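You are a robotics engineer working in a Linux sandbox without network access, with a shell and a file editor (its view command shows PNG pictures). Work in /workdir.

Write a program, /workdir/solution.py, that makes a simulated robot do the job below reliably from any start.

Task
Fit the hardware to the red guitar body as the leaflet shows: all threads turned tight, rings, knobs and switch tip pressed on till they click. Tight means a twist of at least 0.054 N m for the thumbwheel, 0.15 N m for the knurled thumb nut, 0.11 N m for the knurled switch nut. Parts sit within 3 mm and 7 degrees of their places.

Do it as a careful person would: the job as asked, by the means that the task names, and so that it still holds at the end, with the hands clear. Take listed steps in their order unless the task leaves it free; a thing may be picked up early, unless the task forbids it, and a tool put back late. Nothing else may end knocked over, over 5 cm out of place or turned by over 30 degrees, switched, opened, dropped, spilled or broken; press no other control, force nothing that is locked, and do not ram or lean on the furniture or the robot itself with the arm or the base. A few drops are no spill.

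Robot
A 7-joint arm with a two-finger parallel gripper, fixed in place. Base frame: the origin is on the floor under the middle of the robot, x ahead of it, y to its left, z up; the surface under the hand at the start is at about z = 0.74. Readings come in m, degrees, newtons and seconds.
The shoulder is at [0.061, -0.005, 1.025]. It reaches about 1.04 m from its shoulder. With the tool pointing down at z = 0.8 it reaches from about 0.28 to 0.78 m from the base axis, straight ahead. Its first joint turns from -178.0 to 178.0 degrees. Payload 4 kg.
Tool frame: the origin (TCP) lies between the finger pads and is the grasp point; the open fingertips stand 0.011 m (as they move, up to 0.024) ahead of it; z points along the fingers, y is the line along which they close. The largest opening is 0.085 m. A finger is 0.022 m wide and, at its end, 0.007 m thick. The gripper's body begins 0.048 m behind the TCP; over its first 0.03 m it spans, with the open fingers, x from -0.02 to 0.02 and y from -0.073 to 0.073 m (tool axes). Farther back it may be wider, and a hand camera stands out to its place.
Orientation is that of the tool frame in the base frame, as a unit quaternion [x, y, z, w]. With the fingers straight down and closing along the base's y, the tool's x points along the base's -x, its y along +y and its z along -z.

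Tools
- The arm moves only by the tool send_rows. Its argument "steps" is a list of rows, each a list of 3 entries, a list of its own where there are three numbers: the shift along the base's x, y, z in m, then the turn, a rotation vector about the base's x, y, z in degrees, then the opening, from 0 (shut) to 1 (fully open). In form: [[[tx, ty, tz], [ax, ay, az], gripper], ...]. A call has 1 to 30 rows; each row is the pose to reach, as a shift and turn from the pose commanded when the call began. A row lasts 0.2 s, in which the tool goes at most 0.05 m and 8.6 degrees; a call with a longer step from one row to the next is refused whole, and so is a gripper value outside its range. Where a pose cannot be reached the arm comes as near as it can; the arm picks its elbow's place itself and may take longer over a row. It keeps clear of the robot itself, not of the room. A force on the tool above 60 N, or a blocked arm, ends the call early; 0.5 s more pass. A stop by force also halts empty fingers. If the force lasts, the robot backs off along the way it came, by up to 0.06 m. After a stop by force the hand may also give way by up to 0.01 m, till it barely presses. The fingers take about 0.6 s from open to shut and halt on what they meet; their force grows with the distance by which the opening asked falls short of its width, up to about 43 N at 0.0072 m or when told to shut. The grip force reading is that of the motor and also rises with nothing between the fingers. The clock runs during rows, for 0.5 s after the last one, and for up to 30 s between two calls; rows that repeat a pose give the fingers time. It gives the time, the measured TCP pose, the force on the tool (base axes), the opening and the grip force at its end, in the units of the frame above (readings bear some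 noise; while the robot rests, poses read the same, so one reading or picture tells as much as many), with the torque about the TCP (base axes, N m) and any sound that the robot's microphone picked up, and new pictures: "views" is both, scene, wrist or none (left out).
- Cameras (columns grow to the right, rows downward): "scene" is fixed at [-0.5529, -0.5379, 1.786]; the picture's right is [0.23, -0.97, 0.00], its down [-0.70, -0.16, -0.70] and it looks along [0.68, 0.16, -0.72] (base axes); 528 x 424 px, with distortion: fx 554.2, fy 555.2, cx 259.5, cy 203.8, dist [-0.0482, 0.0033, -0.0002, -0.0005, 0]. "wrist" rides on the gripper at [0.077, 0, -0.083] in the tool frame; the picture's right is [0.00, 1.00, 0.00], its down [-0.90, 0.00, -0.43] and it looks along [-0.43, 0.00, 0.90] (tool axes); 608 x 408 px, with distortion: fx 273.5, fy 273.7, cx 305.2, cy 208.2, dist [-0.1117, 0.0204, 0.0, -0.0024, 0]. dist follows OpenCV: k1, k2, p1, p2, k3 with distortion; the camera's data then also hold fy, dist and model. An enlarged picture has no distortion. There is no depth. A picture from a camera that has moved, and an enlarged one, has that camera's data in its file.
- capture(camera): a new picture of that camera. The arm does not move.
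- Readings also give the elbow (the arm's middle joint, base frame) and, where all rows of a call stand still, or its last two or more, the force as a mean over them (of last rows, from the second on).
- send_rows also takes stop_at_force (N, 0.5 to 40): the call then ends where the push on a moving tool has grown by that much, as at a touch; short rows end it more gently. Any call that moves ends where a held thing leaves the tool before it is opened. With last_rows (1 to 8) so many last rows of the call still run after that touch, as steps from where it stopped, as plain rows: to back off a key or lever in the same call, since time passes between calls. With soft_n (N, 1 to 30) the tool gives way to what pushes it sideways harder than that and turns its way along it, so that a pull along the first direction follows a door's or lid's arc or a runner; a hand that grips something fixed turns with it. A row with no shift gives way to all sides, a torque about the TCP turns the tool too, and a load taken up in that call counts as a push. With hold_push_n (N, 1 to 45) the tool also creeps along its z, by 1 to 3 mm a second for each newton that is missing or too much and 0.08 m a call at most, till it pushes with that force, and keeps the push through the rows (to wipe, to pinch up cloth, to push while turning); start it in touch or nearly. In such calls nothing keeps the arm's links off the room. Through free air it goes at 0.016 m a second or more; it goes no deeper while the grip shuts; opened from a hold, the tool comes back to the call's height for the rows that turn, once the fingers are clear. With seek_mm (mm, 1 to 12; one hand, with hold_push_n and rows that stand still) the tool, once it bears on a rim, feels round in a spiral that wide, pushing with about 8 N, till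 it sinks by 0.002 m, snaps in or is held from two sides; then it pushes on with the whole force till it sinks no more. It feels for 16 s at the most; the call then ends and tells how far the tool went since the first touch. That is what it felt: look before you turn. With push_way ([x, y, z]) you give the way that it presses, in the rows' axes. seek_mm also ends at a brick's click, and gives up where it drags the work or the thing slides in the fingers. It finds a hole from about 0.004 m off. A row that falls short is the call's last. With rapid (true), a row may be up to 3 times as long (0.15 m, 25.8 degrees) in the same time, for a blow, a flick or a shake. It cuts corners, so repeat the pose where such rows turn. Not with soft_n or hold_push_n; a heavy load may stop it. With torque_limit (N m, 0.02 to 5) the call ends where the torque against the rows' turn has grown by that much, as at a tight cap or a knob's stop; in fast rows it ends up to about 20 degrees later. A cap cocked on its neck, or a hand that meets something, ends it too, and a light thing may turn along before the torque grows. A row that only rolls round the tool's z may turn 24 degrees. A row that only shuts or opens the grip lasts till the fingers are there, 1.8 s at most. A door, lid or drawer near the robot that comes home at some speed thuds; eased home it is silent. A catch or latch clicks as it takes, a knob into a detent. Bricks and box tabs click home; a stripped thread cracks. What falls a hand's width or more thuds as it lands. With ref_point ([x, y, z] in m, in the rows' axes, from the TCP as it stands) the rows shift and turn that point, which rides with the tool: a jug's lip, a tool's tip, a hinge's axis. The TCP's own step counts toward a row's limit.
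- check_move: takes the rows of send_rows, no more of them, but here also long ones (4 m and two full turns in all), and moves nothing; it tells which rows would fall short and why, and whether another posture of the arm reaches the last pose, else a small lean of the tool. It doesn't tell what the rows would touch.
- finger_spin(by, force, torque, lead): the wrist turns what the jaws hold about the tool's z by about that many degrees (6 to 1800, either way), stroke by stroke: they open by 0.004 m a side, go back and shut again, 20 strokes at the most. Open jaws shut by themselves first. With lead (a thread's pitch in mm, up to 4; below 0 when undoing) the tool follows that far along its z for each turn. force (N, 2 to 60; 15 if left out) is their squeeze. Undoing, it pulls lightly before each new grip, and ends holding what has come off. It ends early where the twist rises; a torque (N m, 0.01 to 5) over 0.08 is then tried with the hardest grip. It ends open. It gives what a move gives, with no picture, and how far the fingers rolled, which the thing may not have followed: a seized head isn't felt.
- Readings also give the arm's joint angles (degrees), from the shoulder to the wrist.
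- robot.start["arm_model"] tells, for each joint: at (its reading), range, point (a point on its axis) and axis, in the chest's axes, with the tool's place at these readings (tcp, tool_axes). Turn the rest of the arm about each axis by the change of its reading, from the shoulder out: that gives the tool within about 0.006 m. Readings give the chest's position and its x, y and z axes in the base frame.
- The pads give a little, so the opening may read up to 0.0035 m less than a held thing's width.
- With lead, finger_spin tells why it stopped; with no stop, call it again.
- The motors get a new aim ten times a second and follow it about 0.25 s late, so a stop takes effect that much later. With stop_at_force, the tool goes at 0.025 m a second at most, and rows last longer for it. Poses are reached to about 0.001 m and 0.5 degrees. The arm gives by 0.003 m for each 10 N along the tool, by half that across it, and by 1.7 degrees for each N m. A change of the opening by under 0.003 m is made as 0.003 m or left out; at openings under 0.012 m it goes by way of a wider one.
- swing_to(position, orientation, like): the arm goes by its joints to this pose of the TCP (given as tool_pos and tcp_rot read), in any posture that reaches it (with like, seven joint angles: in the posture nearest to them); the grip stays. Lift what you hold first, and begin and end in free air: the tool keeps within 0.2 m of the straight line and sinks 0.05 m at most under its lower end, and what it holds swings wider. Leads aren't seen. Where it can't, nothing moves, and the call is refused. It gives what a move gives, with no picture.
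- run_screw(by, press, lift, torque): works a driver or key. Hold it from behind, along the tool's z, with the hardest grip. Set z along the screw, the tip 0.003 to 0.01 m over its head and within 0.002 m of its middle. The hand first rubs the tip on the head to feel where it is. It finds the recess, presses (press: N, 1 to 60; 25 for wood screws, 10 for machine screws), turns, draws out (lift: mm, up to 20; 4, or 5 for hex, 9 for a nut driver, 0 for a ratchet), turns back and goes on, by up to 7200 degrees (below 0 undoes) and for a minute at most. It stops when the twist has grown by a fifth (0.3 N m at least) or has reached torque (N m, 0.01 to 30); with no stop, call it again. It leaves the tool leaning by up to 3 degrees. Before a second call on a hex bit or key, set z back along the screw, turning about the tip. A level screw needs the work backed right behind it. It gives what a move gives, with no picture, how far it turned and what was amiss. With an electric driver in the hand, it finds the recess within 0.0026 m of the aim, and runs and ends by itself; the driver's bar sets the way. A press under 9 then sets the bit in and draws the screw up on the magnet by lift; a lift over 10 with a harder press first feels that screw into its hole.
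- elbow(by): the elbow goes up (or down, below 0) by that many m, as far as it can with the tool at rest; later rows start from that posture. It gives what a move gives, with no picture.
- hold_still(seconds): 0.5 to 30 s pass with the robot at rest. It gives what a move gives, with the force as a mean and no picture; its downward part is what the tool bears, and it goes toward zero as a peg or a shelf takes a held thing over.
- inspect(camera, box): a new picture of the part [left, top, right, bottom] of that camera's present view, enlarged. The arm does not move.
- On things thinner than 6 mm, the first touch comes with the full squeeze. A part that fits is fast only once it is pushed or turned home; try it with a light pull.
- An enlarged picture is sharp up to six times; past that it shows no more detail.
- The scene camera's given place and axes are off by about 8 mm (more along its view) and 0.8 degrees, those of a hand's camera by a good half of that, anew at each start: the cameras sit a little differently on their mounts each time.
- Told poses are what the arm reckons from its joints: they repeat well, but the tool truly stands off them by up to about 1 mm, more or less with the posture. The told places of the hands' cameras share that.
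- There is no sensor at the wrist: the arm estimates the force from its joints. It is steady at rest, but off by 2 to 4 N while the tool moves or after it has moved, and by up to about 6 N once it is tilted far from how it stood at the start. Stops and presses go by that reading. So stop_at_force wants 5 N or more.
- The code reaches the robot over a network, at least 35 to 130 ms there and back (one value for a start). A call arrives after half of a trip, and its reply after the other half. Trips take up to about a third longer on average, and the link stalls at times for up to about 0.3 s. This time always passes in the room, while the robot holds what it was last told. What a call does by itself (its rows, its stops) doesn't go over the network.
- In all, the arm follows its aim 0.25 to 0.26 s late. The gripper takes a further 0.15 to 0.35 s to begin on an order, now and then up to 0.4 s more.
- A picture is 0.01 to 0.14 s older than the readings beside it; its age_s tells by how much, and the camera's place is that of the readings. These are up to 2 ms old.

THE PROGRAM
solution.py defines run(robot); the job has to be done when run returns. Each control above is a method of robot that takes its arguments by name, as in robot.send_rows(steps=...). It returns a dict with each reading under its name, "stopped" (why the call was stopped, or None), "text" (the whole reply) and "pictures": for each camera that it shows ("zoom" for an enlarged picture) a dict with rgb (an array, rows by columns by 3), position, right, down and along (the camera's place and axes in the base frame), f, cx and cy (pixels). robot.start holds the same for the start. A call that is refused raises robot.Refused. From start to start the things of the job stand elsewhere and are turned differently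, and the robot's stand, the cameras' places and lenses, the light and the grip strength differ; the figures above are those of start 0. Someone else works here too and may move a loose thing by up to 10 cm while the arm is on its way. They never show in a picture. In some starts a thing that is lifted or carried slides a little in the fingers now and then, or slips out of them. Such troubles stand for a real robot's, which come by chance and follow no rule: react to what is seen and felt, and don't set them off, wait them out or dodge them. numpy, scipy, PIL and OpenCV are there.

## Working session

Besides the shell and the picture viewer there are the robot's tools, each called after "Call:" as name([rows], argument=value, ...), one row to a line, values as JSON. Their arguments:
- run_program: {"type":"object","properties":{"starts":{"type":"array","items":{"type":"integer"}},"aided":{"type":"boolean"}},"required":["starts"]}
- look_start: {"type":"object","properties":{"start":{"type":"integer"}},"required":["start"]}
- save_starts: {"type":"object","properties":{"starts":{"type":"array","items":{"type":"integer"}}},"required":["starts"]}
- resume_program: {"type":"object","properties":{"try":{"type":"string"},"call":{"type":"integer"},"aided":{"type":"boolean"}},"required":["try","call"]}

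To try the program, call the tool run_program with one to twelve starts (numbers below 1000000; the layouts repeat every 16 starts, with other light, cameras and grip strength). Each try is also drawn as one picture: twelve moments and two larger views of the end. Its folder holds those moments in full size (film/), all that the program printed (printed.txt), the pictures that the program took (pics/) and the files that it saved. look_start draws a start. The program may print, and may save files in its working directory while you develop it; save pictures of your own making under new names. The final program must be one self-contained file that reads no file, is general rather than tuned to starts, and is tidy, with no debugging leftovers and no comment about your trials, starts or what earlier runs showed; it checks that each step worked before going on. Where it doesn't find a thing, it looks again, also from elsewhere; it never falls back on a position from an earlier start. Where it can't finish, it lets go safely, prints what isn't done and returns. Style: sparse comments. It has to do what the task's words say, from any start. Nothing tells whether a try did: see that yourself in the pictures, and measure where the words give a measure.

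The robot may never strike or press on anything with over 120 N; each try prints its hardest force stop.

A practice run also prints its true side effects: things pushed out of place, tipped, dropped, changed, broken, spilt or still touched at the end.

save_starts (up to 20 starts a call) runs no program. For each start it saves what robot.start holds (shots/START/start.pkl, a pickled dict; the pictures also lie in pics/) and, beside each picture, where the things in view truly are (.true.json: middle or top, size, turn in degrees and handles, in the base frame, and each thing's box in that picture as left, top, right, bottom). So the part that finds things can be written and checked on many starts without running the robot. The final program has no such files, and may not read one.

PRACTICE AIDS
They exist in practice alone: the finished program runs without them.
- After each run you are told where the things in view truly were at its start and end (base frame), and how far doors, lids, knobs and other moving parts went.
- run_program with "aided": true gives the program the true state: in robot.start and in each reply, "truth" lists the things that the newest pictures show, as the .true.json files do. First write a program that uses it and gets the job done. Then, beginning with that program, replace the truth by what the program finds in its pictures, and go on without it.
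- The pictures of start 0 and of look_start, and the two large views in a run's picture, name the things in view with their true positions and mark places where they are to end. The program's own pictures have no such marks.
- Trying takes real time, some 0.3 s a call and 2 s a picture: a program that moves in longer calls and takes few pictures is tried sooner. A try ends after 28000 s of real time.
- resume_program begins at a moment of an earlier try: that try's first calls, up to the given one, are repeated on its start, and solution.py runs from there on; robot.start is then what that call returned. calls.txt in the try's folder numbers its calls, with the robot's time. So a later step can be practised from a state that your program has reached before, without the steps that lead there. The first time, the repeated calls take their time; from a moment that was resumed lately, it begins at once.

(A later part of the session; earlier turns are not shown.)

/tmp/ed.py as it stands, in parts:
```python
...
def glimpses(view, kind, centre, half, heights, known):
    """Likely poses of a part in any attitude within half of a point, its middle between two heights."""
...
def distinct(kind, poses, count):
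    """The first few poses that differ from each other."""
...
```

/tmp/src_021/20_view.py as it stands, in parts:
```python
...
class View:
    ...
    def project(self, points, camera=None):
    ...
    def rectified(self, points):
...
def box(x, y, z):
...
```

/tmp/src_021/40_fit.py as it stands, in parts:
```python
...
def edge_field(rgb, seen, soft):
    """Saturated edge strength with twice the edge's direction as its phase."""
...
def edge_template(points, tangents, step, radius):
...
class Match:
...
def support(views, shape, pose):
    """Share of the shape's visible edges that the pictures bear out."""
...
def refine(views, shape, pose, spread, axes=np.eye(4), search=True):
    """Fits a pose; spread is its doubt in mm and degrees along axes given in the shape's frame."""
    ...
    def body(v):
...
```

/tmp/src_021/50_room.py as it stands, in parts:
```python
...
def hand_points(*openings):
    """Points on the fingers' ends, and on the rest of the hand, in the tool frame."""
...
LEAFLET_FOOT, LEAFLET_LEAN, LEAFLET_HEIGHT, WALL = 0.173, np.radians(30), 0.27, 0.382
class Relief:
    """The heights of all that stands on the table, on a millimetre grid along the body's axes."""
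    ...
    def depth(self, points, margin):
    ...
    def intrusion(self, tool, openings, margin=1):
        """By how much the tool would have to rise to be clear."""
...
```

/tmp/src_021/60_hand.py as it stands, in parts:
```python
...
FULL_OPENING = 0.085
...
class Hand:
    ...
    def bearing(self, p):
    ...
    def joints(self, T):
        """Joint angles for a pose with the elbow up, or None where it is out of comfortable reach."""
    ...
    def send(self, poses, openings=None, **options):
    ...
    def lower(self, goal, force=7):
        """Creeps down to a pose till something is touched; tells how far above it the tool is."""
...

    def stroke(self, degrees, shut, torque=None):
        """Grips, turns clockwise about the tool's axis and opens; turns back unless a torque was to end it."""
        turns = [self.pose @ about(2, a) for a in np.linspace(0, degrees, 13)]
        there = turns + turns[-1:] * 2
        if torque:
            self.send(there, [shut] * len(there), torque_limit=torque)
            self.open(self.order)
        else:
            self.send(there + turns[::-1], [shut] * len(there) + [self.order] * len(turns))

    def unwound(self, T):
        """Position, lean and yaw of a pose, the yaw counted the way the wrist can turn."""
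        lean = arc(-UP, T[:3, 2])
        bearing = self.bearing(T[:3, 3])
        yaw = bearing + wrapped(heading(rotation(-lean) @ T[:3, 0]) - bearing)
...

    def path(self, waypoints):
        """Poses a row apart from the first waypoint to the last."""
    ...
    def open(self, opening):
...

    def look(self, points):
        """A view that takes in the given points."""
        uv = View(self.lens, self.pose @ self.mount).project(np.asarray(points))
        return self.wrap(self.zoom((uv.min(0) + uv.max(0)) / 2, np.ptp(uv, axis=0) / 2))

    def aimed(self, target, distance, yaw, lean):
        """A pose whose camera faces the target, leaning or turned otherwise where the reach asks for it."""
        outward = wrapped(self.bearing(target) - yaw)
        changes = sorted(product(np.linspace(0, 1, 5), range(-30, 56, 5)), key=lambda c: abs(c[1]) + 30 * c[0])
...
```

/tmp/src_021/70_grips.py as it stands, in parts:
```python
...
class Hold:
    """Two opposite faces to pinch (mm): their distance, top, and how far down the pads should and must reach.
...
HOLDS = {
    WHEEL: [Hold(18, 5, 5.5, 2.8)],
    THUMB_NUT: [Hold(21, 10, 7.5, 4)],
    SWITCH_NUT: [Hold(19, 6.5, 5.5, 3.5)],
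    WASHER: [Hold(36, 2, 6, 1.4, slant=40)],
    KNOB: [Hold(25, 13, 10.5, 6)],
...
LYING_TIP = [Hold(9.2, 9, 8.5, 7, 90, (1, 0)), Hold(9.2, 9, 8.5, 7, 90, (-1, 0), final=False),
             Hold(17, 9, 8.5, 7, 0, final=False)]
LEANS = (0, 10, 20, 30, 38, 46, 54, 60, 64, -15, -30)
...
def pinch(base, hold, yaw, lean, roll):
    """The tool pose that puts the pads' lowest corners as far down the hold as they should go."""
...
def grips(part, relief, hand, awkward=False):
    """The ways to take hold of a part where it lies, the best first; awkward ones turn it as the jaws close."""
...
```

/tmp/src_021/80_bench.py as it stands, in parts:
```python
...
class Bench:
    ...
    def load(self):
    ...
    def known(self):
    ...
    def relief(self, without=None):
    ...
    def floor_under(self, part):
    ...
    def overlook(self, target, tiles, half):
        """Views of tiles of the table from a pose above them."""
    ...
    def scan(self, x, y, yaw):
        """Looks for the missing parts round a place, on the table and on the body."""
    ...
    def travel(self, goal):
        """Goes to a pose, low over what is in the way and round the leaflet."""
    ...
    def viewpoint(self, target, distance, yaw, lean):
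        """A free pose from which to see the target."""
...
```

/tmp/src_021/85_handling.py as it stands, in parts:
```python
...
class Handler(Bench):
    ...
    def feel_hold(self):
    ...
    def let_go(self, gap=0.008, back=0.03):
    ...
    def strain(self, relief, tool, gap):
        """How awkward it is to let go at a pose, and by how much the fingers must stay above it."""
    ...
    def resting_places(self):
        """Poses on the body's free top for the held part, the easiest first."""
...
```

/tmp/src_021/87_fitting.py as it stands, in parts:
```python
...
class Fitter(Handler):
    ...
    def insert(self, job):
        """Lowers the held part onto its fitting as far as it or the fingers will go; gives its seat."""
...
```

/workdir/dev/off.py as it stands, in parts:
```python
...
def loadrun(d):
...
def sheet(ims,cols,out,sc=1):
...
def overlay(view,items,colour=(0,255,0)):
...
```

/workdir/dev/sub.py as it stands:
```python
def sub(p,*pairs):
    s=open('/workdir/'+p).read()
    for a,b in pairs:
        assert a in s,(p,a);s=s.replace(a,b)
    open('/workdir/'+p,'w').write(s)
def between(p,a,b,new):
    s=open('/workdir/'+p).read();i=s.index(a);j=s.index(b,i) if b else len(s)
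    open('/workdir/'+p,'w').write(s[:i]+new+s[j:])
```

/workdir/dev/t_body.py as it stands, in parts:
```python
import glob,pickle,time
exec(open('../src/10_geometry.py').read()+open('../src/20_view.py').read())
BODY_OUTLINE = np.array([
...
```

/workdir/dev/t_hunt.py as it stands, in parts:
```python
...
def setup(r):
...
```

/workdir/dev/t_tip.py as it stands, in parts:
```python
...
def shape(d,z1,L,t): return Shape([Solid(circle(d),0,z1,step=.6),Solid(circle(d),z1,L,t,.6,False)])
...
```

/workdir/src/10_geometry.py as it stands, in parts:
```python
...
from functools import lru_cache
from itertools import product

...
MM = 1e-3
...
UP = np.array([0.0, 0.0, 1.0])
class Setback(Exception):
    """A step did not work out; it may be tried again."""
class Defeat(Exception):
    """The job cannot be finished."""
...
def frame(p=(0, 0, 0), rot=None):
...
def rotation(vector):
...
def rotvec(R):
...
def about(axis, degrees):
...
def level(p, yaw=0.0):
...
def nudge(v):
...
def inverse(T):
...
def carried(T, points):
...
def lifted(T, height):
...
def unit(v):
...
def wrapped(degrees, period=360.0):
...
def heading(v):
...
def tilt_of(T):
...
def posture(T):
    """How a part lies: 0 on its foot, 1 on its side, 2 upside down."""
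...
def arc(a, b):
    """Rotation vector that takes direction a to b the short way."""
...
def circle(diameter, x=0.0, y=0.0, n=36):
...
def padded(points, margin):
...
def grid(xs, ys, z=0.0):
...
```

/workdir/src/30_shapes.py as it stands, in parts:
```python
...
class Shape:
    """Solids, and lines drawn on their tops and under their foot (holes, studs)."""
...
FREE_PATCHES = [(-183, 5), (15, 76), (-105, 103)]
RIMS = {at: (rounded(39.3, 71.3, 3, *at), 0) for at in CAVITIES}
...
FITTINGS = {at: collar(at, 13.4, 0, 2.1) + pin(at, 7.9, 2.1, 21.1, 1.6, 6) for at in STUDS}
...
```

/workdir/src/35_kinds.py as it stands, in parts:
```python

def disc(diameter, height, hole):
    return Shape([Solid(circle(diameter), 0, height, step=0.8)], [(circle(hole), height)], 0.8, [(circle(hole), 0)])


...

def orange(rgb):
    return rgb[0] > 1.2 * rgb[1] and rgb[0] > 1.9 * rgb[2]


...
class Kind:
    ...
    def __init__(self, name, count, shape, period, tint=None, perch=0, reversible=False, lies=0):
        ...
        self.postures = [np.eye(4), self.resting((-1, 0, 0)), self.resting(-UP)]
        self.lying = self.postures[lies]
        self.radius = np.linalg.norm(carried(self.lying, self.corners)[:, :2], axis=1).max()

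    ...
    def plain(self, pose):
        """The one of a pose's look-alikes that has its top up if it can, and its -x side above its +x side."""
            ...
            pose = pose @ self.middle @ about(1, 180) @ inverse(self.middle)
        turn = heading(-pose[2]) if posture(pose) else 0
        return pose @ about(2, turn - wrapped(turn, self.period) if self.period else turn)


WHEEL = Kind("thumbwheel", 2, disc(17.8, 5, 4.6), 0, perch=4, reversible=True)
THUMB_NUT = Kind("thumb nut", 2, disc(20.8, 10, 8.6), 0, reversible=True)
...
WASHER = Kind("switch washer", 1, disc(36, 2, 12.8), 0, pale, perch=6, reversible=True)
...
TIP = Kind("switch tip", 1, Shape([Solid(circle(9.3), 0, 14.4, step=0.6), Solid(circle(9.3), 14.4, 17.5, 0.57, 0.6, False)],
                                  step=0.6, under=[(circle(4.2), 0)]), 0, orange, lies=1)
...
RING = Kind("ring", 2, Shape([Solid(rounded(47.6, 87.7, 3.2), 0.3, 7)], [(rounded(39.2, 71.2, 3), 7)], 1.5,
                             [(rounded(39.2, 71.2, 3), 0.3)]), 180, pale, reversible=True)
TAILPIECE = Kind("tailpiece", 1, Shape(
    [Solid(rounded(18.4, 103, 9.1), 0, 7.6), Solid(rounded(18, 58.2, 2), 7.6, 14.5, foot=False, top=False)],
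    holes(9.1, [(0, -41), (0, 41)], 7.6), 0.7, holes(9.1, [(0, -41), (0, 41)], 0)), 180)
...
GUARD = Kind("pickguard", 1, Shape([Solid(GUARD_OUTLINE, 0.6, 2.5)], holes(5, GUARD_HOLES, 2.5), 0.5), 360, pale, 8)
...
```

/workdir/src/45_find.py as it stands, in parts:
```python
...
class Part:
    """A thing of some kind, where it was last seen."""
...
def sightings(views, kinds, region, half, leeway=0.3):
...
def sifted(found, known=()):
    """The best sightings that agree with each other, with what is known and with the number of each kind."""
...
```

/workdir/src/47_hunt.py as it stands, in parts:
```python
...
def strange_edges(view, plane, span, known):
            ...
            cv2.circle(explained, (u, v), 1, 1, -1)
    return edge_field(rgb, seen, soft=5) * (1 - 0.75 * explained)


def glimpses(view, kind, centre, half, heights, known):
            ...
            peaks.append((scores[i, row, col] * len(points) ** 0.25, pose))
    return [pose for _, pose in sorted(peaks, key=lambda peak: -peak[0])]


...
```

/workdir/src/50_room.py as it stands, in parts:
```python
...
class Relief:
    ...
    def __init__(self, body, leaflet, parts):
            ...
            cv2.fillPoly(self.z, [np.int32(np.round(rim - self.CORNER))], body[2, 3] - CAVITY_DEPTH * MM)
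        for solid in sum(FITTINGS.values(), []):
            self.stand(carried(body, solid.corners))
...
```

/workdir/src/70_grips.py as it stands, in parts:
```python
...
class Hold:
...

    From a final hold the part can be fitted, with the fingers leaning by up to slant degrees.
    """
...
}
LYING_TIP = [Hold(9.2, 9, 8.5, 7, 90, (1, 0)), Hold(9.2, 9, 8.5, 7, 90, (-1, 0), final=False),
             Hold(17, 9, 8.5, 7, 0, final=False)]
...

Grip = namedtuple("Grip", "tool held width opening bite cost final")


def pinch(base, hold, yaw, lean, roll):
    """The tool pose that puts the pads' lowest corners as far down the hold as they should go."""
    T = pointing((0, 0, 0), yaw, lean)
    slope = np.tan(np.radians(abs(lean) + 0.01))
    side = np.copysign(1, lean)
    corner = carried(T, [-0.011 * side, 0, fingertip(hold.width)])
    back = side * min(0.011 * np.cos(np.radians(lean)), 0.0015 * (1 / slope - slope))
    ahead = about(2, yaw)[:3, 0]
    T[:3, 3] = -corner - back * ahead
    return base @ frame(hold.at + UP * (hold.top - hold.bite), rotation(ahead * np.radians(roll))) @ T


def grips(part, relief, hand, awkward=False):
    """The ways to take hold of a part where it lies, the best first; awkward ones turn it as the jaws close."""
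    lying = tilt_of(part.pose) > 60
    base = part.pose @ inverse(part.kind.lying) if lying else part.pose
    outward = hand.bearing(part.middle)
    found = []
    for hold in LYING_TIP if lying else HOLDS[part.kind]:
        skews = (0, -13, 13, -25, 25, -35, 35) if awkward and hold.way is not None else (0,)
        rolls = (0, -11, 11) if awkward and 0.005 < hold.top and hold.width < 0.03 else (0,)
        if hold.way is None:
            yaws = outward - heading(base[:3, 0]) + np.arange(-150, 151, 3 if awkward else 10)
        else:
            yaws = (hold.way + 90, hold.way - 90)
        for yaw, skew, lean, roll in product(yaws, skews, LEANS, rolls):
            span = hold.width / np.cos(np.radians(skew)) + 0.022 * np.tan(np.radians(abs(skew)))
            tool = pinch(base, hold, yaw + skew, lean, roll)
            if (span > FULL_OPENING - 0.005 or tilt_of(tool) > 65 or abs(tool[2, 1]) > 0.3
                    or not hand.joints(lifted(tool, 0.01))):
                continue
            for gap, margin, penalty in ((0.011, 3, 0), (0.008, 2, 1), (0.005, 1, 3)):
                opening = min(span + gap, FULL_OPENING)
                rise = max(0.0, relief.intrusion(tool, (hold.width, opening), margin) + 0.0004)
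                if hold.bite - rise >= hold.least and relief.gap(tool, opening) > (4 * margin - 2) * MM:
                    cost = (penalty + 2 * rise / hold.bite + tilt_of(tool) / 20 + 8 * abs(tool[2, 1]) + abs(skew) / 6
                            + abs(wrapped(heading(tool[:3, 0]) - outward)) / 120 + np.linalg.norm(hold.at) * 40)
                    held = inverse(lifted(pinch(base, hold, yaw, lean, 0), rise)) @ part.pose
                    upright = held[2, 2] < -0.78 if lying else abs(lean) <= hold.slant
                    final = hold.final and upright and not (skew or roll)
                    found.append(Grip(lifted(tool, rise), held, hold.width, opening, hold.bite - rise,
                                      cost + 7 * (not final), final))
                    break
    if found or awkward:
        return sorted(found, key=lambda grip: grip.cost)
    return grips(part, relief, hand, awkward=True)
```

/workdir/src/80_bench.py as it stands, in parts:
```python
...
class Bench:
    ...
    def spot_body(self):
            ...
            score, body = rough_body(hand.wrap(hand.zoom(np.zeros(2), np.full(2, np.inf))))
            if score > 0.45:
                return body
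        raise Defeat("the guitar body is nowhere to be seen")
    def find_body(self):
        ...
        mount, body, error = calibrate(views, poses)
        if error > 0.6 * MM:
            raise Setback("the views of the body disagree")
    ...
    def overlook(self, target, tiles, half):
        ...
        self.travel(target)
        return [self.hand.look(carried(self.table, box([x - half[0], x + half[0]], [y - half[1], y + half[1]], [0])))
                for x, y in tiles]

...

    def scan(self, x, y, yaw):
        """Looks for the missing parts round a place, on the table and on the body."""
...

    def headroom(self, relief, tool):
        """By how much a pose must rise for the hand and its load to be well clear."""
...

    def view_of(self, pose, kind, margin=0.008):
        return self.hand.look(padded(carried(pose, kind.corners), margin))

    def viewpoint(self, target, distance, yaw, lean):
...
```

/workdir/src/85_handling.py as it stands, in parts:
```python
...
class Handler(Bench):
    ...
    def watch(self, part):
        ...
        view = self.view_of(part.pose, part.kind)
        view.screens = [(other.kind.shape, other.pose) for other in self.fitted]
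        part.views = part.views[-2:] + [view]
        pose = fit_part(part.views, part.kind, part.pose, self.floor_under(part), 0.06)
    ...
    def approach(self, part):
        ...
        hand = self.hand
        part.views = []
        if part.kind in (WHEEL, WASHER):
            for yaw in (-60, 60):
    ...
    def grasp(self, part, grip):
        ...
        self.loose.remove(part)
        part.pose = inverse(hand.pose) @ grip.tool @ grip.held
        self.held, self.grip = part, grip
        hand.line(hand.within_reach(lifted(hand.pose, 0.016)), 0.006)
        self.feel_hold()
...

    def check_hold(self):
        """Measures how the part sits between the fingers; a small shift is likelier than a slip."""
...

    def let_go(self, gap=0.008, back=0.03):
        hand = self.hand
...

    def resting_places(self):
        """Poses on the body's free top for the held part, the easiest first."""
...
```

View /workdir/v/a.png

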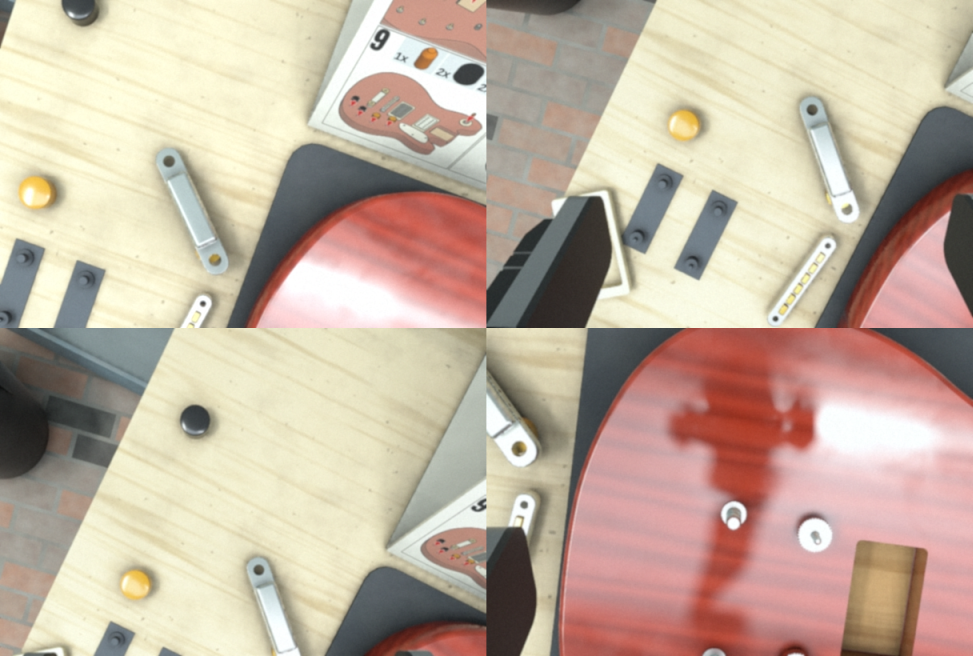

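```bash
cd /workdir && cat > dev/t_hunt2.py <<'EOF'
exec(open('/workdir/dev/t_hunt.py').read().split('ims=[]')[0])
L,S,P=setup('021_start11');body=S['body'];kind=TAILPIECE
c=carried(body,[-.28,.08,-.046]);half=.06
parts=[p for p in P['loose']+P['fitted'] if p.kind is not kind]
print([(p.kind.name,carried(inverse(body),p.middle)*1e3) for p in parts if p.kind is THUMB_NUT])
rel=Relief(body,S['leaflet'],parts);known=[(p.kind.shape,p.pose) for p in parts]+[(Shape(sum(FITTINGS.values(),[]),RIMS.values()),body)]
views=[L[x] for x in (172,174,175,177)]
ground = rel.heights(grid(*(a + np.linspace(-half, half, 25) for a in c[:2])), 0)
heights = ground.min() + 0.003, np.percentile(ground, 97) + 0.012 + kind.radius / 3
print(heights)
t=time.time()
g=distinct(kind,glimpses(views[0],kind,c,half,heights,known),40);print(time.time()-t)
for p in g[:12]:
    q=inverse(body)@p;print(carried(q,UP*kind.height/2)*1e3,q[:3,2],q[:3,1],support(views[:1],kind.shape,p))
sheet([overlay(views[0],[(kind.shape,p)]) for p in g[:4]],2,'/workdir/v/a.png',.8)
EOF
python3 dev/t_hunt2.py
```

```text
[('thumb nut', array([-168.39, -197.38,  -40.91])), ('thumb nut', array([-270.24,   60.77,  -40.91]))]
(np.float32(0.74300003), np.float64(0.8151744693154596))
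9.408366918563843
[-207.4    76.36  -44.36] [-0.97  0.16 -0.18] [-0.24 -0.69  0.69] 0.24191521777728803
[-210.97   72.75  -32.19] [-0.88  0.43 -0.18] [-0.22 -0.73 -0.65] 0.2719688291686612
[-206.13   77.64  -44.41] [-0.86  0.48 -0.18] [-0.26 -0.71 -0.65] 0.16133678860559658
[-209.93   68.72  -44.18] [-0.91  0.37 -0.18] [-0.17 -0.74 -0.65] 0.33417872279076966
[-211.19   64.9   -44.08] [-0.98  0.1  -0.17] [-0.19 -0.7   0.69] 0.2506893129163497
[-208.66   70.    -44.22] [-0.97  0.15 -0.21] [-0.23 -0.84  0.49] 0.2199084154406532
[-208.66   72.54  -44.27] [-0.9   0.38 -0.22] [-0.25 -0.86 -0.45] 0.3757264181238706
[-214.77   61.29  -31.91] [-0.93  0.32 -0.18] [-0.13 -0.75 -0.65] 0.372933802270406
[-202.3    73.83  -44.42] [ 0.88 -0.43 -0.2 ] [ 0.19  0.7  -0.69] 0.19656132019523792
[-205.88   70.22  -32.24] [ 0.96 -0.16 -0.21] [0.26 0.71 0.65] 0.17922804245389387
[-281.23   88.96  -43.14] [-0.56 -0.81 -0.17] [ 0.54 -0.51  0.67] 0.19568422344574307
[-199.77   78.92  -44.55] [ 0.95 -0.22 -0.21] [0.3  0.7  0.65] 0.1532835121403952
```

View /workdir/v/a.png

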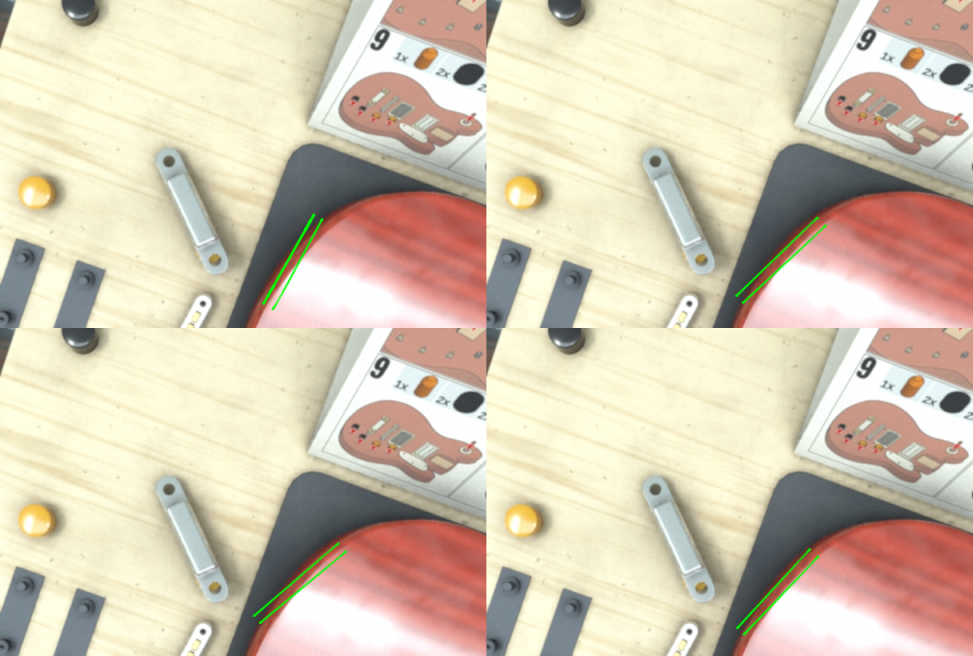

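```bash
cd /workdir && cat >> dev/t_hunt2.py <<'EOF'
G=glimpses(views[0],kind,c,half,heights,known)
print(len(G))
for i,p in enumerate(G):
    q=inverse(body)@p;m=carried(q,UP*kind.height/2)*1e3
    if np.hypot(m[0]+292,m[1]-83)<6 and q[2,2]>.8: print(i,m,q[:3,2],support(views[:1],kind.shape,p));
    if i>1500:break
EOF
python3 dev/t_hunt2.py | tail -n +16 | head
```

```text
9100
284 [-289.89   82.79  -30.82] [0.2  0.2  0.96] 0.3950152053632809
297 [-291.17   84.06  -30.82] [-0.15  0.19  0.97] 0.3904646512481474
310 [-289.89   82.79  -30.82] [0.02 0.02 1.  ] 0.43553998021336343
311 [-289.89   82.79  -30.82] [0.02 0.02 1.  ] 0.45138146196092876
313 [-291.17   84.06  -30.82] [-0.15  0.19  0.97] 0.35557854343130885
340 [-291.16   81.52  -30.78] [-0.16 -0.17  0.97] 0.40979331252218665
347 [-291.17   84.06  -30.82] [0.03 0.36 0.93] 0.3494497094514235
363 [-288.38   81.73  -18.8 ] [ 0.19 -0.15  0.97] 0.3570996436030276
368 [-288.38   81.73  -18.8 ] [ 0.19 -0.15  0.97] 0.33971718496639236
```

```bash
cd /workdir && python3 - <<'EOF'
import sys;sys.path.insert(0,'dev')
from sub import *
sub('src/47_hunt.py',
('''    return edge_field(rgb, seen, soft=5) * (1 - 0.75 * explained)
''','''    strength = np.hypot(*(np.linalg.norm(cv2.Sobel(rgb, cv2.CV_32F, *d), axis=2) for d in ((1, 0), (0, 1))))
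    crest = strength / (cv2.dilate(strength, np.ones((3, 3))) + 1e-6)
    return edge_field(rgb, seen, soft=5) * np.sqrt(crest) * (1 - 0.75 * explained)


def coloured_like(view, kind, pose):
    """Whether what the view shows inside a part's outline could be that part."""
    scale = (0.9, 0.91, 1) if kind is RING else (0.8, 0.8, 0.6)
    rgb, seen = view.rectified(carried(pose, kind.shape.solids[0].upper[::3] * scale))
    if not seen.any() or np.mean(rgb[seen, 0] > 1.3 * rgb[seen, 1] + 0.3 * rgb[seen, 2] * (kind is TIP)) > 0.3 + 0.6 * (kind is TIP):
        return False
    return kind.tint is None or kind.tint(np.median(rgb[seen], 0))
'''),
('''    return [pose for _, pose in sorted(peaks, key=lambda peak: -peak[0])]''',
'''    return (pose for _, pose in sorted(peaks, key=lambda peak: -peak[0]) if coloured_like(view, kind, pose))'''))
EOF
sed -i 's/^G=glimpses(\(.*\))$/G=list(glimpses(\1))/' dev/t_hunt2.py; python3 dev/t_hunt2.py | tail -n +3 | head -24; python3 dev/t_hunt.py
```

```text
9.95388412475586
[-281.23   88.96  -43.14] [-0.56 -0.81 -0.17] [ 0.54 -0.51  0.67] 0.19568422344574307
[-282.53  100.41  -43.32] [0.51 0.85 0.17] [-0.57  0.48 -0.67] 0.2668454933255056
[-281.24   91.5   -43.18] [-0.73 -0.66 -0.17] [ 0.58 -0.46 -0.67] 0.25369782265596336
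[-285.06   92.77  -43.13] [-0.6  -0.78 -0.2 ] [ 0.64 -0.61  0.47] 0.19744932087824532
[-288.88   94.04  -43.08] [-0.61 -0.77 -0.17] [ 0.51 -0.54  0.67] 0.2618365944697966
[-273.61   96.61  -43.42] [ 0.55  0.81 -0.22] [-0.52  0.53  0.67] 0.24068987299917174
[-278.7    96.6   -43.32] [ 0.72  0.66 -0.22] [-0.6   0.44 -0.67] 0.25137715853653314
[-281.23   88.96  -43.14] [-0.73 -0.65 -0.2 ] [ 0.66 -0.59 -0.47] 0.24904107179675922
[-279.98   97.87  -43.32] [0.6  0.78 0.2 ] [-0.64  0.61 -0.47] 0.3402017821916021
[-276.16   96.6   -43.37] [0.73 0.67 0.17] [-0.58  0.46  0.67] 0.2648293013167888
[-292.67   82.58  -42.8 ] [-0.2  -0.2  -0.96] [ 0.71 -0.7  -0.  ] 0.6074186287323634
[-285.05   90.22  -43.09] [-0.81 -0.57 -0.17] [ 0.51 -0.54 -0.67] 0.21947954330997937
7268
52 [-291.17   84.06  -30.82] [-0.15  0.19  0.97] 0.3904646512481474
58 [-291.17   84.06  -30.82] [-0.15  0.19  0.97] 0.35557854343130885
59 [-289.89   82.79  -30.82] [0.02 0.02 1.  ] 0.43553998021336343
60 [-289.89   82.79  -30.82] [0.02 0.02 1.  ] 0.45138146196092876
71 [-291.16   81.52  -30.78] [-0.16 -0.17  0.97] 0.40979331252218665
84 [-289.89   82.79  -30.82] [ 0.19 -0.15  0.97] 0.5335329320990605
89 [-288.38   81.73  -18.8 ] [ 0.19 -0.15  0.97] 0.3570996436030276
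107 [-292.44   82.79  -30.77] [-0.33 -0.    0.94] 0.40946884953750756
130 [-289.89   82.79  -30.82] [0.2  0.2  0.96] 0.3950152053632809
146 [-291.16   81.52  -30.78] [ 0.   -0.33  0.94] 0.4017906555849494
021_start5 6.507320165634155 (np.float64(0.8954730205265157), array([-48.81,  -1.17,   5.98]), np.float64(12.817673275219718), array([ 0.39, -0.35,  0.8 ]), array([222.68, 203.94, 169.93], dtype=float32))
021_start11 11.947729587554932 (np.float64(0.8877253967189676), array([-290.66,   82.84,  -38.4 ]), np.float64(7.845437516450398), array([ 0.62, -0.24,  0.75]), array([186.88, 193.97, 187.07], dtype=float32))
```

```bash
cd /workdir && cat > src/47_hunt.py <<'EOF'


# ---------------------------------------------------------------- finding a part that has tumbled

def attitudes(kind):
    """Ways in which a part can be tipped against a line of sight, and how likely they are."""
    rolls = range(-45, 46, 15) if kind is GUARD else range(0, 91 if kind.reversible else 181, 15)
    pitches = range(-42, 43, 14) if kind.period else (0,)
    return [(about(0, pitch) @ about(1, roll) @ inverse(kind.middle), 1 - 0.004 * abs(pitch))
            for roll, pitch in product(rolls, pitches)]


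def distinct(kind, poses, count):
    """The first few poses that differ from each other."""
    ends = [(0, 0, 0), (0, 0, kind.height)] + [(0, y * kind.length / 2, 0) for y in (-1, 1) if kind.period]
    kept = []
    for pose in poses:
        marks = carried(pose, ends)
        if all(np.linalg.norm(marks[:, None] - other, axis=2).min(1).max() > 0.003 + kind.radius / 10
               or pose[:3, 2] @ known[:3, 2] < 0.95 for known, other in kept):
            kept.append((pose, marks))
            if len(kept) == count:
                break
    return [pose for pose, _ in kept]


class Hunt:
    """Searches a view from above for a part in any attitude, among known posed shapes."""

    def __init__(self, view, kind, relief, known):
        self.view, self.kind, self.relief, self.eye = view, kind, relief, view.camera[:3, 3]
        self.turn = np.degrees(0.001 / kind.radius)
        self.familiar = np.zeros(view.clear.shape, np.uint8)
        for shape, pose in known:
            radius = round(0.001 * view.f / (self.eye[2] - pose[2, 3]))
            for u, v in np.clip(view.project(self.edges(shape, pose)), -99, 9999).round().astype(int).tolist():
                cv2.circle(self.familiar, (u, v), radius, 1, -1)

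    def edges(self, shape, pose):
        return carried(pose, shape.edges(carried(inverse(pose), self.eye))[0])

    def explained(self, points):
        i = np.clip(self.view.project(points).round(), 0, self.view.size - 1).astype(int)
        return self.familiar[i[..., 1], i[..., 0]]

    def strange_edges(self, points):
        rgb, seen = self.view.rectified(points)
        strength = np.hypot(*(np.linalg.norm(cv2.Sobel(rgb, cv2.CV_32F, *d), axis=2) for d in ((1, 0), (0, 1))))
        crest = strength / (cv2.dilate(strength, np.ones((3, 3))) + 1e-6)
        return edge_field(rgb, seen, soft=5) * np.sqrt(crest) * (1 - 0.75 * self.explained(points))

    def tinted(self, pose):
        """Whether the colours inside a pose's outline could be the part's."""
        kind = self.kind
        scale = (0.9, 0.91, 1) if kind is RING else (0.8, 0.8, 0.6)
        rgb, seen = self.view.rectified(carried(pose, kind.shape.solids[0].upper[::3] * scale))
        if not seen.any() or np.mean(red(rgb[seen].T)) > 0.3:
            return False
        return kind.tint is None or kind.tint(np.median(rgb[seen], 0))

    def glimpses(self, centre, half):
        """Rough poses within half of a point, the likeliest first."""
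        kind = self.kind
        ground = self.relief.heights(grid(*(c + np.linspace(-half, half, 25) for c in centre[:2])), 0)
        heights = np.array([np.percentile(ground, 97) + 0.012 + kind.radius / 3, ground.min() + 0.003])
        facing = frame(self.eye, rotation(arc(UP, unit(self.eye - centre))))
        near, far = (self.eye[2] - heights) / facing[2, 2]
        depths = np.linspace(near, far, int(2 + (far - near) / min(0.025, 0.0007 / kind.radius)))
        step = np.clip(kind.radius / 16, 0.0006, 0.0018)
        radius, inner = int(1.1 * np.hypot(kind.radius, kind.height / 2) / step) + 3, int(half / step)
        n = fft.next_fast_len(2 * (inner + radius) + 1)
        span = (np.arange(n) - inner - radius) * step
        planes = [facing @ frame(-depth * UP) for depth in depths]
        spectra = fft.fft2(np.complex64([self.strange_edges(carried(plane, grid(span, span))) for plane in planes]))
        peaks = []
        for attitude, odds in attitudes(kind):
            points, tangents = kind.shape.edges(carried(inverse(attitude), UP * depths.mean()))
            points, tangents = carried(attitude, points), tangents @ attitude[:3, :3].T
            broadside = np.abs(tangents[:, 2]) < 0.85
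            points, tangents = (points / (1 - points[:, 2:] / depths.mean()))[broadside], tangents[broadside]
            for yaw in np.arange(0, 360, np.degrees(1.8 * step / kind.radius) if kind.period else 12):
                turn = about(2, yaw)
                template = edge_template(carried(turn, points), carried(turn, tangents), step, radius)
                scores = fft.ifft2(spectra * np.conj(fft.fft2(template, (n, n)))).real
                scores = scores[:, :2 * inner + 1, :2 * inner + 1]
                i, row, col = np.unravel_index(scores.argmax(), scores.shape)
                pose = planes[i] @ frame(np.r_[col - inner, row - inner, 0] * step) @ turn @ attitude
                peaks.append((scores.max() * odds * len(points) ** 0.3, pose))
        return (pose for _, pose in sorted(peaks, key=lambda peak: -peak[0]) if self.tinted(pose))

    def merit(self, views, pose):
        """Edge support, less for a pose that is buried, afloat or on known edges."""
        kind, slack = self.kind, 0.004 if len(views) > 1 else 0.015
        corners, edges = carried(pose, kind.corners), self.edges(kind.shape, pose)
        under = carried(pose, np.vstack([kind.corners * (s, s, 1) for s in (1, 0.7, 0.4, 0.1)]))
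        buried = np.mean(self.relief.heights(corners, 0) - corners[:, 2] > slack)
        afloat = max(0.0, -self.relief.depth(under, 3) - slack)
        borrowed = max(0.0, self.explained(edges).mean() - 0.45)
        share = len(edges) / len(kind.shape.edges(UP)[0])
        return support(views, kind.shape, pose) - 0.5 * buried - 20 * afloat - borrowed + 0.15 * np.log(share)

    def narrowed(self, views, poses, spread, count):
        """The best few of the poses, fitted with a spread along and across the line of sight."""
        def fitted(pose):
            sight = rotation(arc(UP, unit(self.eye - pose[:3, 3])))
            return refine(views, self.kind.shape, pose, spread, self.kind.middle @ frame(rot=pose[:3, :3].T @ sight))
        return distinct(self.kind, sorted(map(fitted, poses), key=lambda pose: -self.merit(views, pose)), count)

    def suspects(self, centre, half):
        """Groups of likely poses, one for each spot that is worth a closer look."""
        poses = distinct(self.kind, self.glimpses(centre, half), 40)
        poses = self.narrowed([self.view], poses, (0.7, 0.7, 4, 5, 5, self.turn), 20)
        while poses and self.merit([self.view], poses[0]) > 0.5:
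            close = [np.linalg.norm((pose - poses[0])[:2, 3]) < 0.025 for pose in poses]
            yield [pose for pose, near in zip(poses, close) if near]
            poses = [pose for pose, near in zip(poses, close) if not near]

    def confirmed(self, poses, side_views):
        """The part, if views from the side bear one of the poses out."""
        views = [self.view] + side_views
        poses = self.narrowed(views, poses, (0.7, 0.7, 6, 3, 3, self.turn / 2), 6)
        pose, = self.narrowed(views, poses, (1, 1, 1.5, 6, 6, self.turn), 1)
        if self.merit(views, pose) > 0.55 and self.tinted(pose):
            part = Part(self.kind, self.kind.plain(pose), views)
            part.views = views
            return part
EOF
python3 - <<'EOF'
import sys;sys.path.insert(0,'/workdir/dev')
from sub import *
sub('src/35_kinds.py',
('''def orange(rgb):''','''def red(rgb):
    return (rgb[0] > 1.3 * rgb[1]) & (rgb[1] - rgb[2] < 0.2 * (rgb[0] - rgb[2]))


def orange(rgb):'''),
('''        turn = heading(-pose[2]) if posture(pose) else 0
''','''        turn = heading(-pose[2])
'''))
EOF
cat > dev/t_col.py <<'EOF'
exec(open('/workdir/dev/off.py').read())
for r in ('021_start0','021_start5','021_start7','021_start11','020_start9','020_start1','020_start3'):
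    D=loadrun('/workdir/runs/'+r)
    S=pickle.load(open(min(glob.glob(f'/workdir/runs/{r}/state_*.pkl'),key=lambda f:int(f.split('_')[-1][:-4])),'rb'))
    print(r,[(a[0][:6],a[2].astype(int).tolist(),bool(red(a[2]))) for a in S['parts']['loose'] if a[0] in('switch tip','knob','thumb nut') and (a[2][0]>1.2*a[2][1])])
    cs=[]
    for e in D['log'][:6]:
        rgb,seen=e['view'].rectified(carried(S['body'],grid(np.linspace(-.015,.015,5),np.linspace(-.05,.05,9))));cs.append(rgb[seen])
    cs=np.vstack(cs);print('   body',np.median(cs,0),np.mean(red(cs.T)))
EOF
python3 dev/t_col.py
```

```text
021_start0 [('knob', [212, 173, 74], False), ('switch', [226, 165, 74], False), ('knob', [196, 156, 58], False)]
   body [164.01  90.91  82.05] 0.7111111111111111
021_start5 [('knob', [199, 142, 45], False), ('knob', [254, 193, 64], False), ('switch', [251, 194, 96], False)]
   body [205.04  93.81  83.58] 0.7777777777777778
021_start7 [('thumb ', [207, 167, 72], False), ('knob', [205, 153, 50], False), ('knob', [203, 153, 55], False), ('switch', [230, 159, 69], False)]
   body [171.05  96.38  90.48] 0.7592592592592593
021_start11 [('knob', [224, 181, 76], False), ('switch', [248, 180, 81], False)]
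   body [198.01 113.19 104.98] 0.6962962962962963
020_start9 [('thumb ', [197, 158, 67], False), ('knob', [201, 149, 61], False), ('knob', [224, 167, 75], False), ('switch', [228, 147, 57], False)]
   body [164.53  87.04  79.78] 0.8407407407407408
020_start1 [('knob', [197, 150, 48], False), ('knob', [221, 171, 68], False), ('switch', [237, 166, 68], False)]
   body [180.04 101.22  90.56] 0.7037037037037037
020_start3 [('knob', [247, 184, 59], False), ('knob', [227, 175, 82], False), ('switch', [237, 169, 85], False)]
   body [193.07 100.    87.87] 0.8
```

```bash
cd /workdir && python3 - <<'EOF'
import sys;sys.path.insert(0,'/workdir/dev')
from sub import *
sub('src/35_kinds.py',
('''        self.lying = self.postures[lies]
''','''        self.preferred = self.postures[lies:] + self.postures[:lies]
        self.lying = self.preferred[0]
'''))
sub('src/70_grips.py',
('''with the fingers leaning by up to slant degrees.''','''with the fingers up to slant degrees off its axis.'''),
('''LYING_TIP = [Hold(9.2, 9, 8.5, 7, 90, (1, 0)), Hold(9.2''','''LYING_TIP = [Hold(9.2, 9, 8.5, 7, 90, (1, 0), slant=38), Hold(9.2'''),
('''

Grip = namedtuple("Grip", "tool held width opening bite cost final")
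''','''Grip = namedtuple("Grip", "tool held width opening bite cost final")


def holds_of(part):
    kind, lies = part.kind, posture(part.pose)
    if lies == 0:
        return HOLDS[kind]
    if lies == 1 and kind is TIP:
        return LYING_TIP
    width, length, height = kind.width / MM, kind.length / MM, kind.height / MM
    if lies == 2:
        return [Hold(length, height, height - 1.5, height / 2, 90 if kind.period else None, final=False)]
    x = np.clip(12 - height / 2, 1, height / 2 + 3)
    return [Hold(length, width, min(width - 1.5, width / 2 + 10), width / 2 + 2.5, 90, (at, 0), final=False)
            for at in (x, -x)]


def regrips(kind, held, width):
    """How often a part so held must be laid down and taken again, a quarter turn each time."""
    points = np.vstack(hand_points(round(width, 3)))
    for count, lying in enumerate(kind.preferred):
        tool = lying @ inverse(held)
        if tool[2, 2] < -0.42 and carried(tool, points)[:, 2].min() > -0.0045:
            return count + 1
    return 3
'''))
between('src/70_grips.py','def grips(',None,'''def grips(part, relief, hand, awkward=False):
    """The ways to take hold of a part where it lies, the best first; awkward ones turn it as the jaws close."""
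    kind, down = part.kind, about(0, 180)
    base = part.pose @ inverse(kind.postures[posture(part.pose)])
    outward = hand.bearing(part.middle)
    found = []
    for hold in holds_of(part):
        if hold.way is None:
            yaws, skews, rolls = outward - heading(base[:3, 0]) + np.arange(-150, 151, 3 if awkward else 10), [0], [0, 11]
        else:
            yaws, skews, rolls = (hold.way + 90, hold.way - 90), [0, 13, 25, 35], [0, 11, 22, 33]
        skews = {sign * a for a in skews for sign in (-1, 1)} if awkward else [0]
        rolls = {sign * a for a in rolls for sign in (-1, 1)} if awkward and hold.top > hold.width / 3 else [0]
        for yaw, skew, lean, roll in product(yaws, skews, LEANS, rolls):
            span = hold.width / np.cos(np.radians(skew)) + 0.022 * np.tan(np.radians(abs(skew)))
            span += hold.top * np.sin(np.radians(abs(roll)))
            tool = pinch(base, hold, yaw + skew, lean, roll)
            if (span > FULL_OPENING - 0.005 or tilt_of(tool) > 65 or abs(tool[2, 1]) > (0.55 if awkward else 0.3)
                    or not hand.joints(lifted(tool, 0.01))):
                continue
            for gap, margin, penalty in ((0.011, 3, 0), (0.008, 2, 1), (0.005, 1, 3)):
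                opening = min(span + gap, FULL_OPENING)
                rise = max(0.0, relief.intrusion(tool, (hold.width, opening), margin) + 0.0004)
                if hold.bite - rise >= hold.least and relief.gap(tool, opening) > (4 * margin - 2) * MM:
                    cost = (penalty + 2 * rise / hold.bite + tilt_of(tool) / 20 + 8 * abs(tool[2, 1])
                            + (abs(skew) + abs(roll) / 2) / 6 + np.linalg.norm(hold.at) * 40
                            + abs(wrapped(heading(tool[:3, 0]) - outward)) / 120)
                    held = inverse(lifted(pinch(base, hold, yaw, lean, 0), rise)) @ part.pose
                    held = down @ kind.plain(down @ held)
                    final = hold.final and not (skew or roll) and -held[2, 2] > np.cos(np.radians(hold.slant + 0.5))
                    cost += 0 if final else 7 * regrips(kind, held, hold.width)
                    found.append(Grip(lifted(tool, rise), held, hold.width, opening, hold.bite - rise, cost, final))
                    break
    if found or awkward:
        return sorted(found, key=lambda grip: grip.cost)
    return grips(part, relief, hand, awkward=True)
''')

between('src/60_hand.py','    def stroke(','    def unwound','''    def stroke(self, poses, shut, **options):
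        """Grips at the first pose, goes through the others, opens and comes back."""
        there, back = poses + poses[-1:] * 2, poses[::-1]
        if self.send(poses[:1] + there + back, [self.order] + [shut] * len(there) + [self.order] * len(back), **options):
            self.open(self.order)

''')

sub('src/80_bench.py',
('if score > 0.45:\n                return body','if score > 0.25:\n                return body'),
('error > 0.6 * MM','error > MM'))
between('src/80_bench.py','    def scan(','    def headroom','''    def scan(self, kind, x, y, yaw):
        """Looks for a part that lies flat round a place, on the table or on the body."""
        above = self.viewpoint(carried(self.table, [x, y, 0]), 0.36, yaw, 22)
        views = self.overlook(above, [(x, y - 0.06), (x, y + 0.06)], (0.14, 0.08))
        found = []
        for surface in [self.table] + [self.body] * bool(abs(x + 0.02) < 0.33):
            found += [part for part in sightings(views, [kind], surface @ frame([x, y, 0]), (0.125, 0.125), 0.06)
                      if abs(self.floor_under(part) - surface[2, 3]) < 0.022]
        self.loose += sifted(found, self.known)

    def hunt(self, kind, x, y, yaw):
        """Looks for a part in any attitude close to a place, from above and then from the sides."""
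        relief, half = self.relief(), 0.065
        spot = carried(self.body, [x, y, 0])
        spot[2] = relief.heights(spot, 0)
        self.travel(self.viewpoint(spot, 0.28, yaw, 25))
        known = [(part.kind.shape, part.pose) for part in self.known] + [(BODY_FEATURES, self.body)]
        hunt = Hunt(self.look(padded(spot[None], half + kind.radius)), kind, relief, known)
        for poses in islice(hunt.suspects(spot, half), 2):
            side_views = []
            for turn in (-60, 60):
                self.travel(self.viewpoint(poses[0][:3, 3], 0.21, turn, -5))
                side_views.append(self.view_of(poses[0], kind, 0.025))
            part = hunt.confirmed(poses, side_views)
            if part:
                self.loose.append(part)
                return

    def search(self, kind):
        """Looks where a part was last seen, then ever farther from there, then all over again from other sides."""
        self.hand.order = FULL_OPENING
        wide = [(x, y) for y in (-0.09, 0.1) for x in (-0.36, -0.14, 0.08, 0.31)] + [(-0.36, 0.27), (0.31, 0.27)]
        close = [(x, y) for x in np.arange(-0.41, 0.4, 0.13) for y in np.arange(-0.14, 0.3, 0.13)
                 if y < LEAFLET_FOOT or not self.leaflet[0] < x < self.leaflet[1]]
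        looks = [(self.scan, at, 0.6) for at in wide] + [(self.hunt, at, 1.0) for at in close]
        if self.last_seen is not None:
            near = carried(inverse(self.body), self.last_seen)[:2]
            looks = [(self.hunt, near, 0.0), (self.scan, near, 0.0)] + looks
            looks.sort(key=lambda look: look[2] * np.linalg.norm(near - look[1]))
        for yaw, (look, at, _) in product((0, 70, -70), looks):
            try:
                look(kind, *at, yaw)
            except Setback as setback:
                print(f"Passing over a place: {setback}.")
            if kind not in self.missing:
                return
        raise Defeat(f"a {kind.name} is nowhere to be seen")

''')
sub('src/80_bench.py',
('''        return [self.hand.look(carried(self.table, box([x - half[0], x + half[0]], [y - half[1], y + half[1]], [0])))
''','''        return [self.look(carried(self.table, box([x - half[0], x + half[0]], [y - half[1], y + half[1]], [0])))
'''),
('''    def view_of(self, pose, kind, margin=0.008):
        return self.hand.look(padded(carried(pose, kind.corners), margin))
''','''    def look(self, points):
        view = self.hand.look(points)
        view.screens = [(part.kind.shape, part.pose) for part in self.fitted]
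        return view

    def view_of(self, pose, kind, margin=0.008):
        return self.look(padded(carried(pose, kind.corners), margin))
'''))
sub('src/10_geometry.py',('from itertools import product','from itertools import islice, product'))
sub('src/30_shapes.py',('''

def disc(''','''
BODY_FEATURES = Shape(sum(FITTINGS.values(), []), RIMS.values())


def disc(''')) if 'def disc(' in open('src/30_shapes.py').read() else open('src/30_shapes.py','a').write('BODY_FEATURES = Shape(sum(FITTINGS.values(), []), RIMS.values())\n')
sub('src/50_room.py',('for solid in sum(FITTINGS.values(), []):','for solid in BODY_FEATURES.solids:'))

sub('src/85_handling.py',
('''        view.screens = [(other.kind.shape, other.pose) for other in self.fitted]
        part.views''','''        part.views'''),
('''        part.views = []
        if part.kind in (WHEEL, WASHER):''','''        if part.kind in (WHEEL, WASHER) and not part.views:'''),
('''        part.pose = inverse(hand.pose) @ grip.tool @ grip.held
        self.held, self.grip = part, grip
''','''        miss = inverse(hand.pose) @ grip.tool
        part.pose, part.views = nudge(np.r_[miss[:3, 3], rotvec(miss)] * (1, 0, 1, 0, 1, 0)) @ grip.held, []
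        self.held, self.grip = part, grip
'''))
between('src/85_handling.py','    def check_hold(','    def let_go','''    def spoiled(self, why):
        """Marks the grip as one to be changed, and gives the setback to raise."""
        self.grip = self.grip._replace(final=False)
        return Setback(f"the {self.held.kind.name} {why}")

    def check_hold(self):
        """Measures how the part sits between the fingers: as it was taken, or sunk, or shifted in any way."""
        self.feel_hold()
        part, shape = self.held, self.held.kind.shape
        view = self.view_of(self.hand.pose @ part.pose, part.kind, 0.006)
        axes = frame(UP * part.kind.height / 2, part.pose[:3, :3].T)
        guesses = [((0.5, 0.3, 0.01, 0.01, 0.01, 0.5), 0.1)]
        if tilt_of(part.pose) < 10:
            guesses += [((0.2, 0.3, 2, 0.01, 0.01, 0.5), 0.03), ((2, 0.3, 2, 2, 6, 2), 0.0)]
        fits = []
        for spread, odds in guesses:
            fit = refine([view], shape, view.tool @ part.pose, spread, axes)
            score, held = support([view], shape, fit), inverse(view.tool) @ fit
            if score > 0.5:
                fits.append((score + odds - 0.1 * max(0.0, abs(held[0, 3] - part.pose[0, 3]) / MM - 0.6), held))
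        if not fits:
            raise self.spoiled("sits askew in the fingers")
        part.pose = max(fits, key=lambda fit: fit[0])[1]

''')
between('src/85_handling.py','    def resting_places(',None,'''    def resting_places(self, lying):
        """Poses on the body's free top for the held part, the easiest first."""
        part, relief, places = self.held, self.relief(), []
        for at, yaw in product(FREE_PATCHES, range(0, 360, 15)):
            pose = self.body @ level(np.r_[at, 0] * MM, yaw) @ lying
            rim, tool = carried(pose, part.kind.corners * (1.1, 1.1, 1)), pose @ inverse(part.pose)
            if np.abs(np.r_[relief.heights(rim, 0), relief.heights(rim, 4)] - self.body[2, 3]).max() < MM:
                cost, rise = self.strain(relief, tool, 0.012)
                if cost < np.inf and rise < 0.005 and tool[2, 2] < -0.4:
                    places.append((cost, pose, rise))
        return [place[1:] for place in sorted(places, key=lambda place: place[0])]

    def set_aside(self):
        """Lays the held part on the body, the right way up if it can be, where it can be taken in a better grip."""
        hand, relief, part = self.hand, self.relief(), self.held
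        for turns_left, lying in enumerate(part.kind.preferred):
            places = self.resting_places(lying)
            if places:
                break
        else:
            raise Setback(f"there is no place to lay the {part.kind.name} down")
        pose, rise = next((place for place in places if any(
            grip.cost < 6 + 7 * turns_left for grip in grips(Part(part.kind, place[0]), relief, hand))), places[0])
        tool = pose @ inverse(part.pose)
        self.travel(lifted(tool, rise + 0.012))
        self.feel_hold()
        hand.lower(lifted(tool, rise - 0.001))
        self.let_go(0.01)
        part.pose = pose
        self.loose.append(part)
''')
EOF
tail -5 src/30_shapes.py; head -8 src/35_kinds.py
```

```text
FITTINGS.update({at: collar(at, 9.4, 0, 3.1) + pin(at, 4, 3.1, 19.1, 1.3, 2) for at in POSTS})
FITTINGS.update({at: collar(at, 10.5, 0, 7.2) + pin(at, 4.4, 7.2, 13.2, 1.3, 2.6) for at in PEGS})
FITTINGS.update({at: pin(at, 6, 2.3, 12.2, 1.3, 4.2) for at in POTS})
FITTINGS[SWITCH] = pin(SWITCH, 11.7, 0, 9, 1.3, 10) + collar(SWITCH, 5.9, 9, 12.1) + pin(SWITCH, 3.6, 12.1, 21, 1.1, 2.2)
BODY_FEATURES = Shape(sum(FITTINGS.values(), []), RIMS.values())


def disc(diameter, height, hole):
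    return Shape([Solid(circle(diameter), 0, height, step=0.8)], [(circle(hole), height)], 0.8, [(circle(hole), 0)])


def holes(diameter, places, z):
    return [(circle(diameter, *at), z) for at in places]
```

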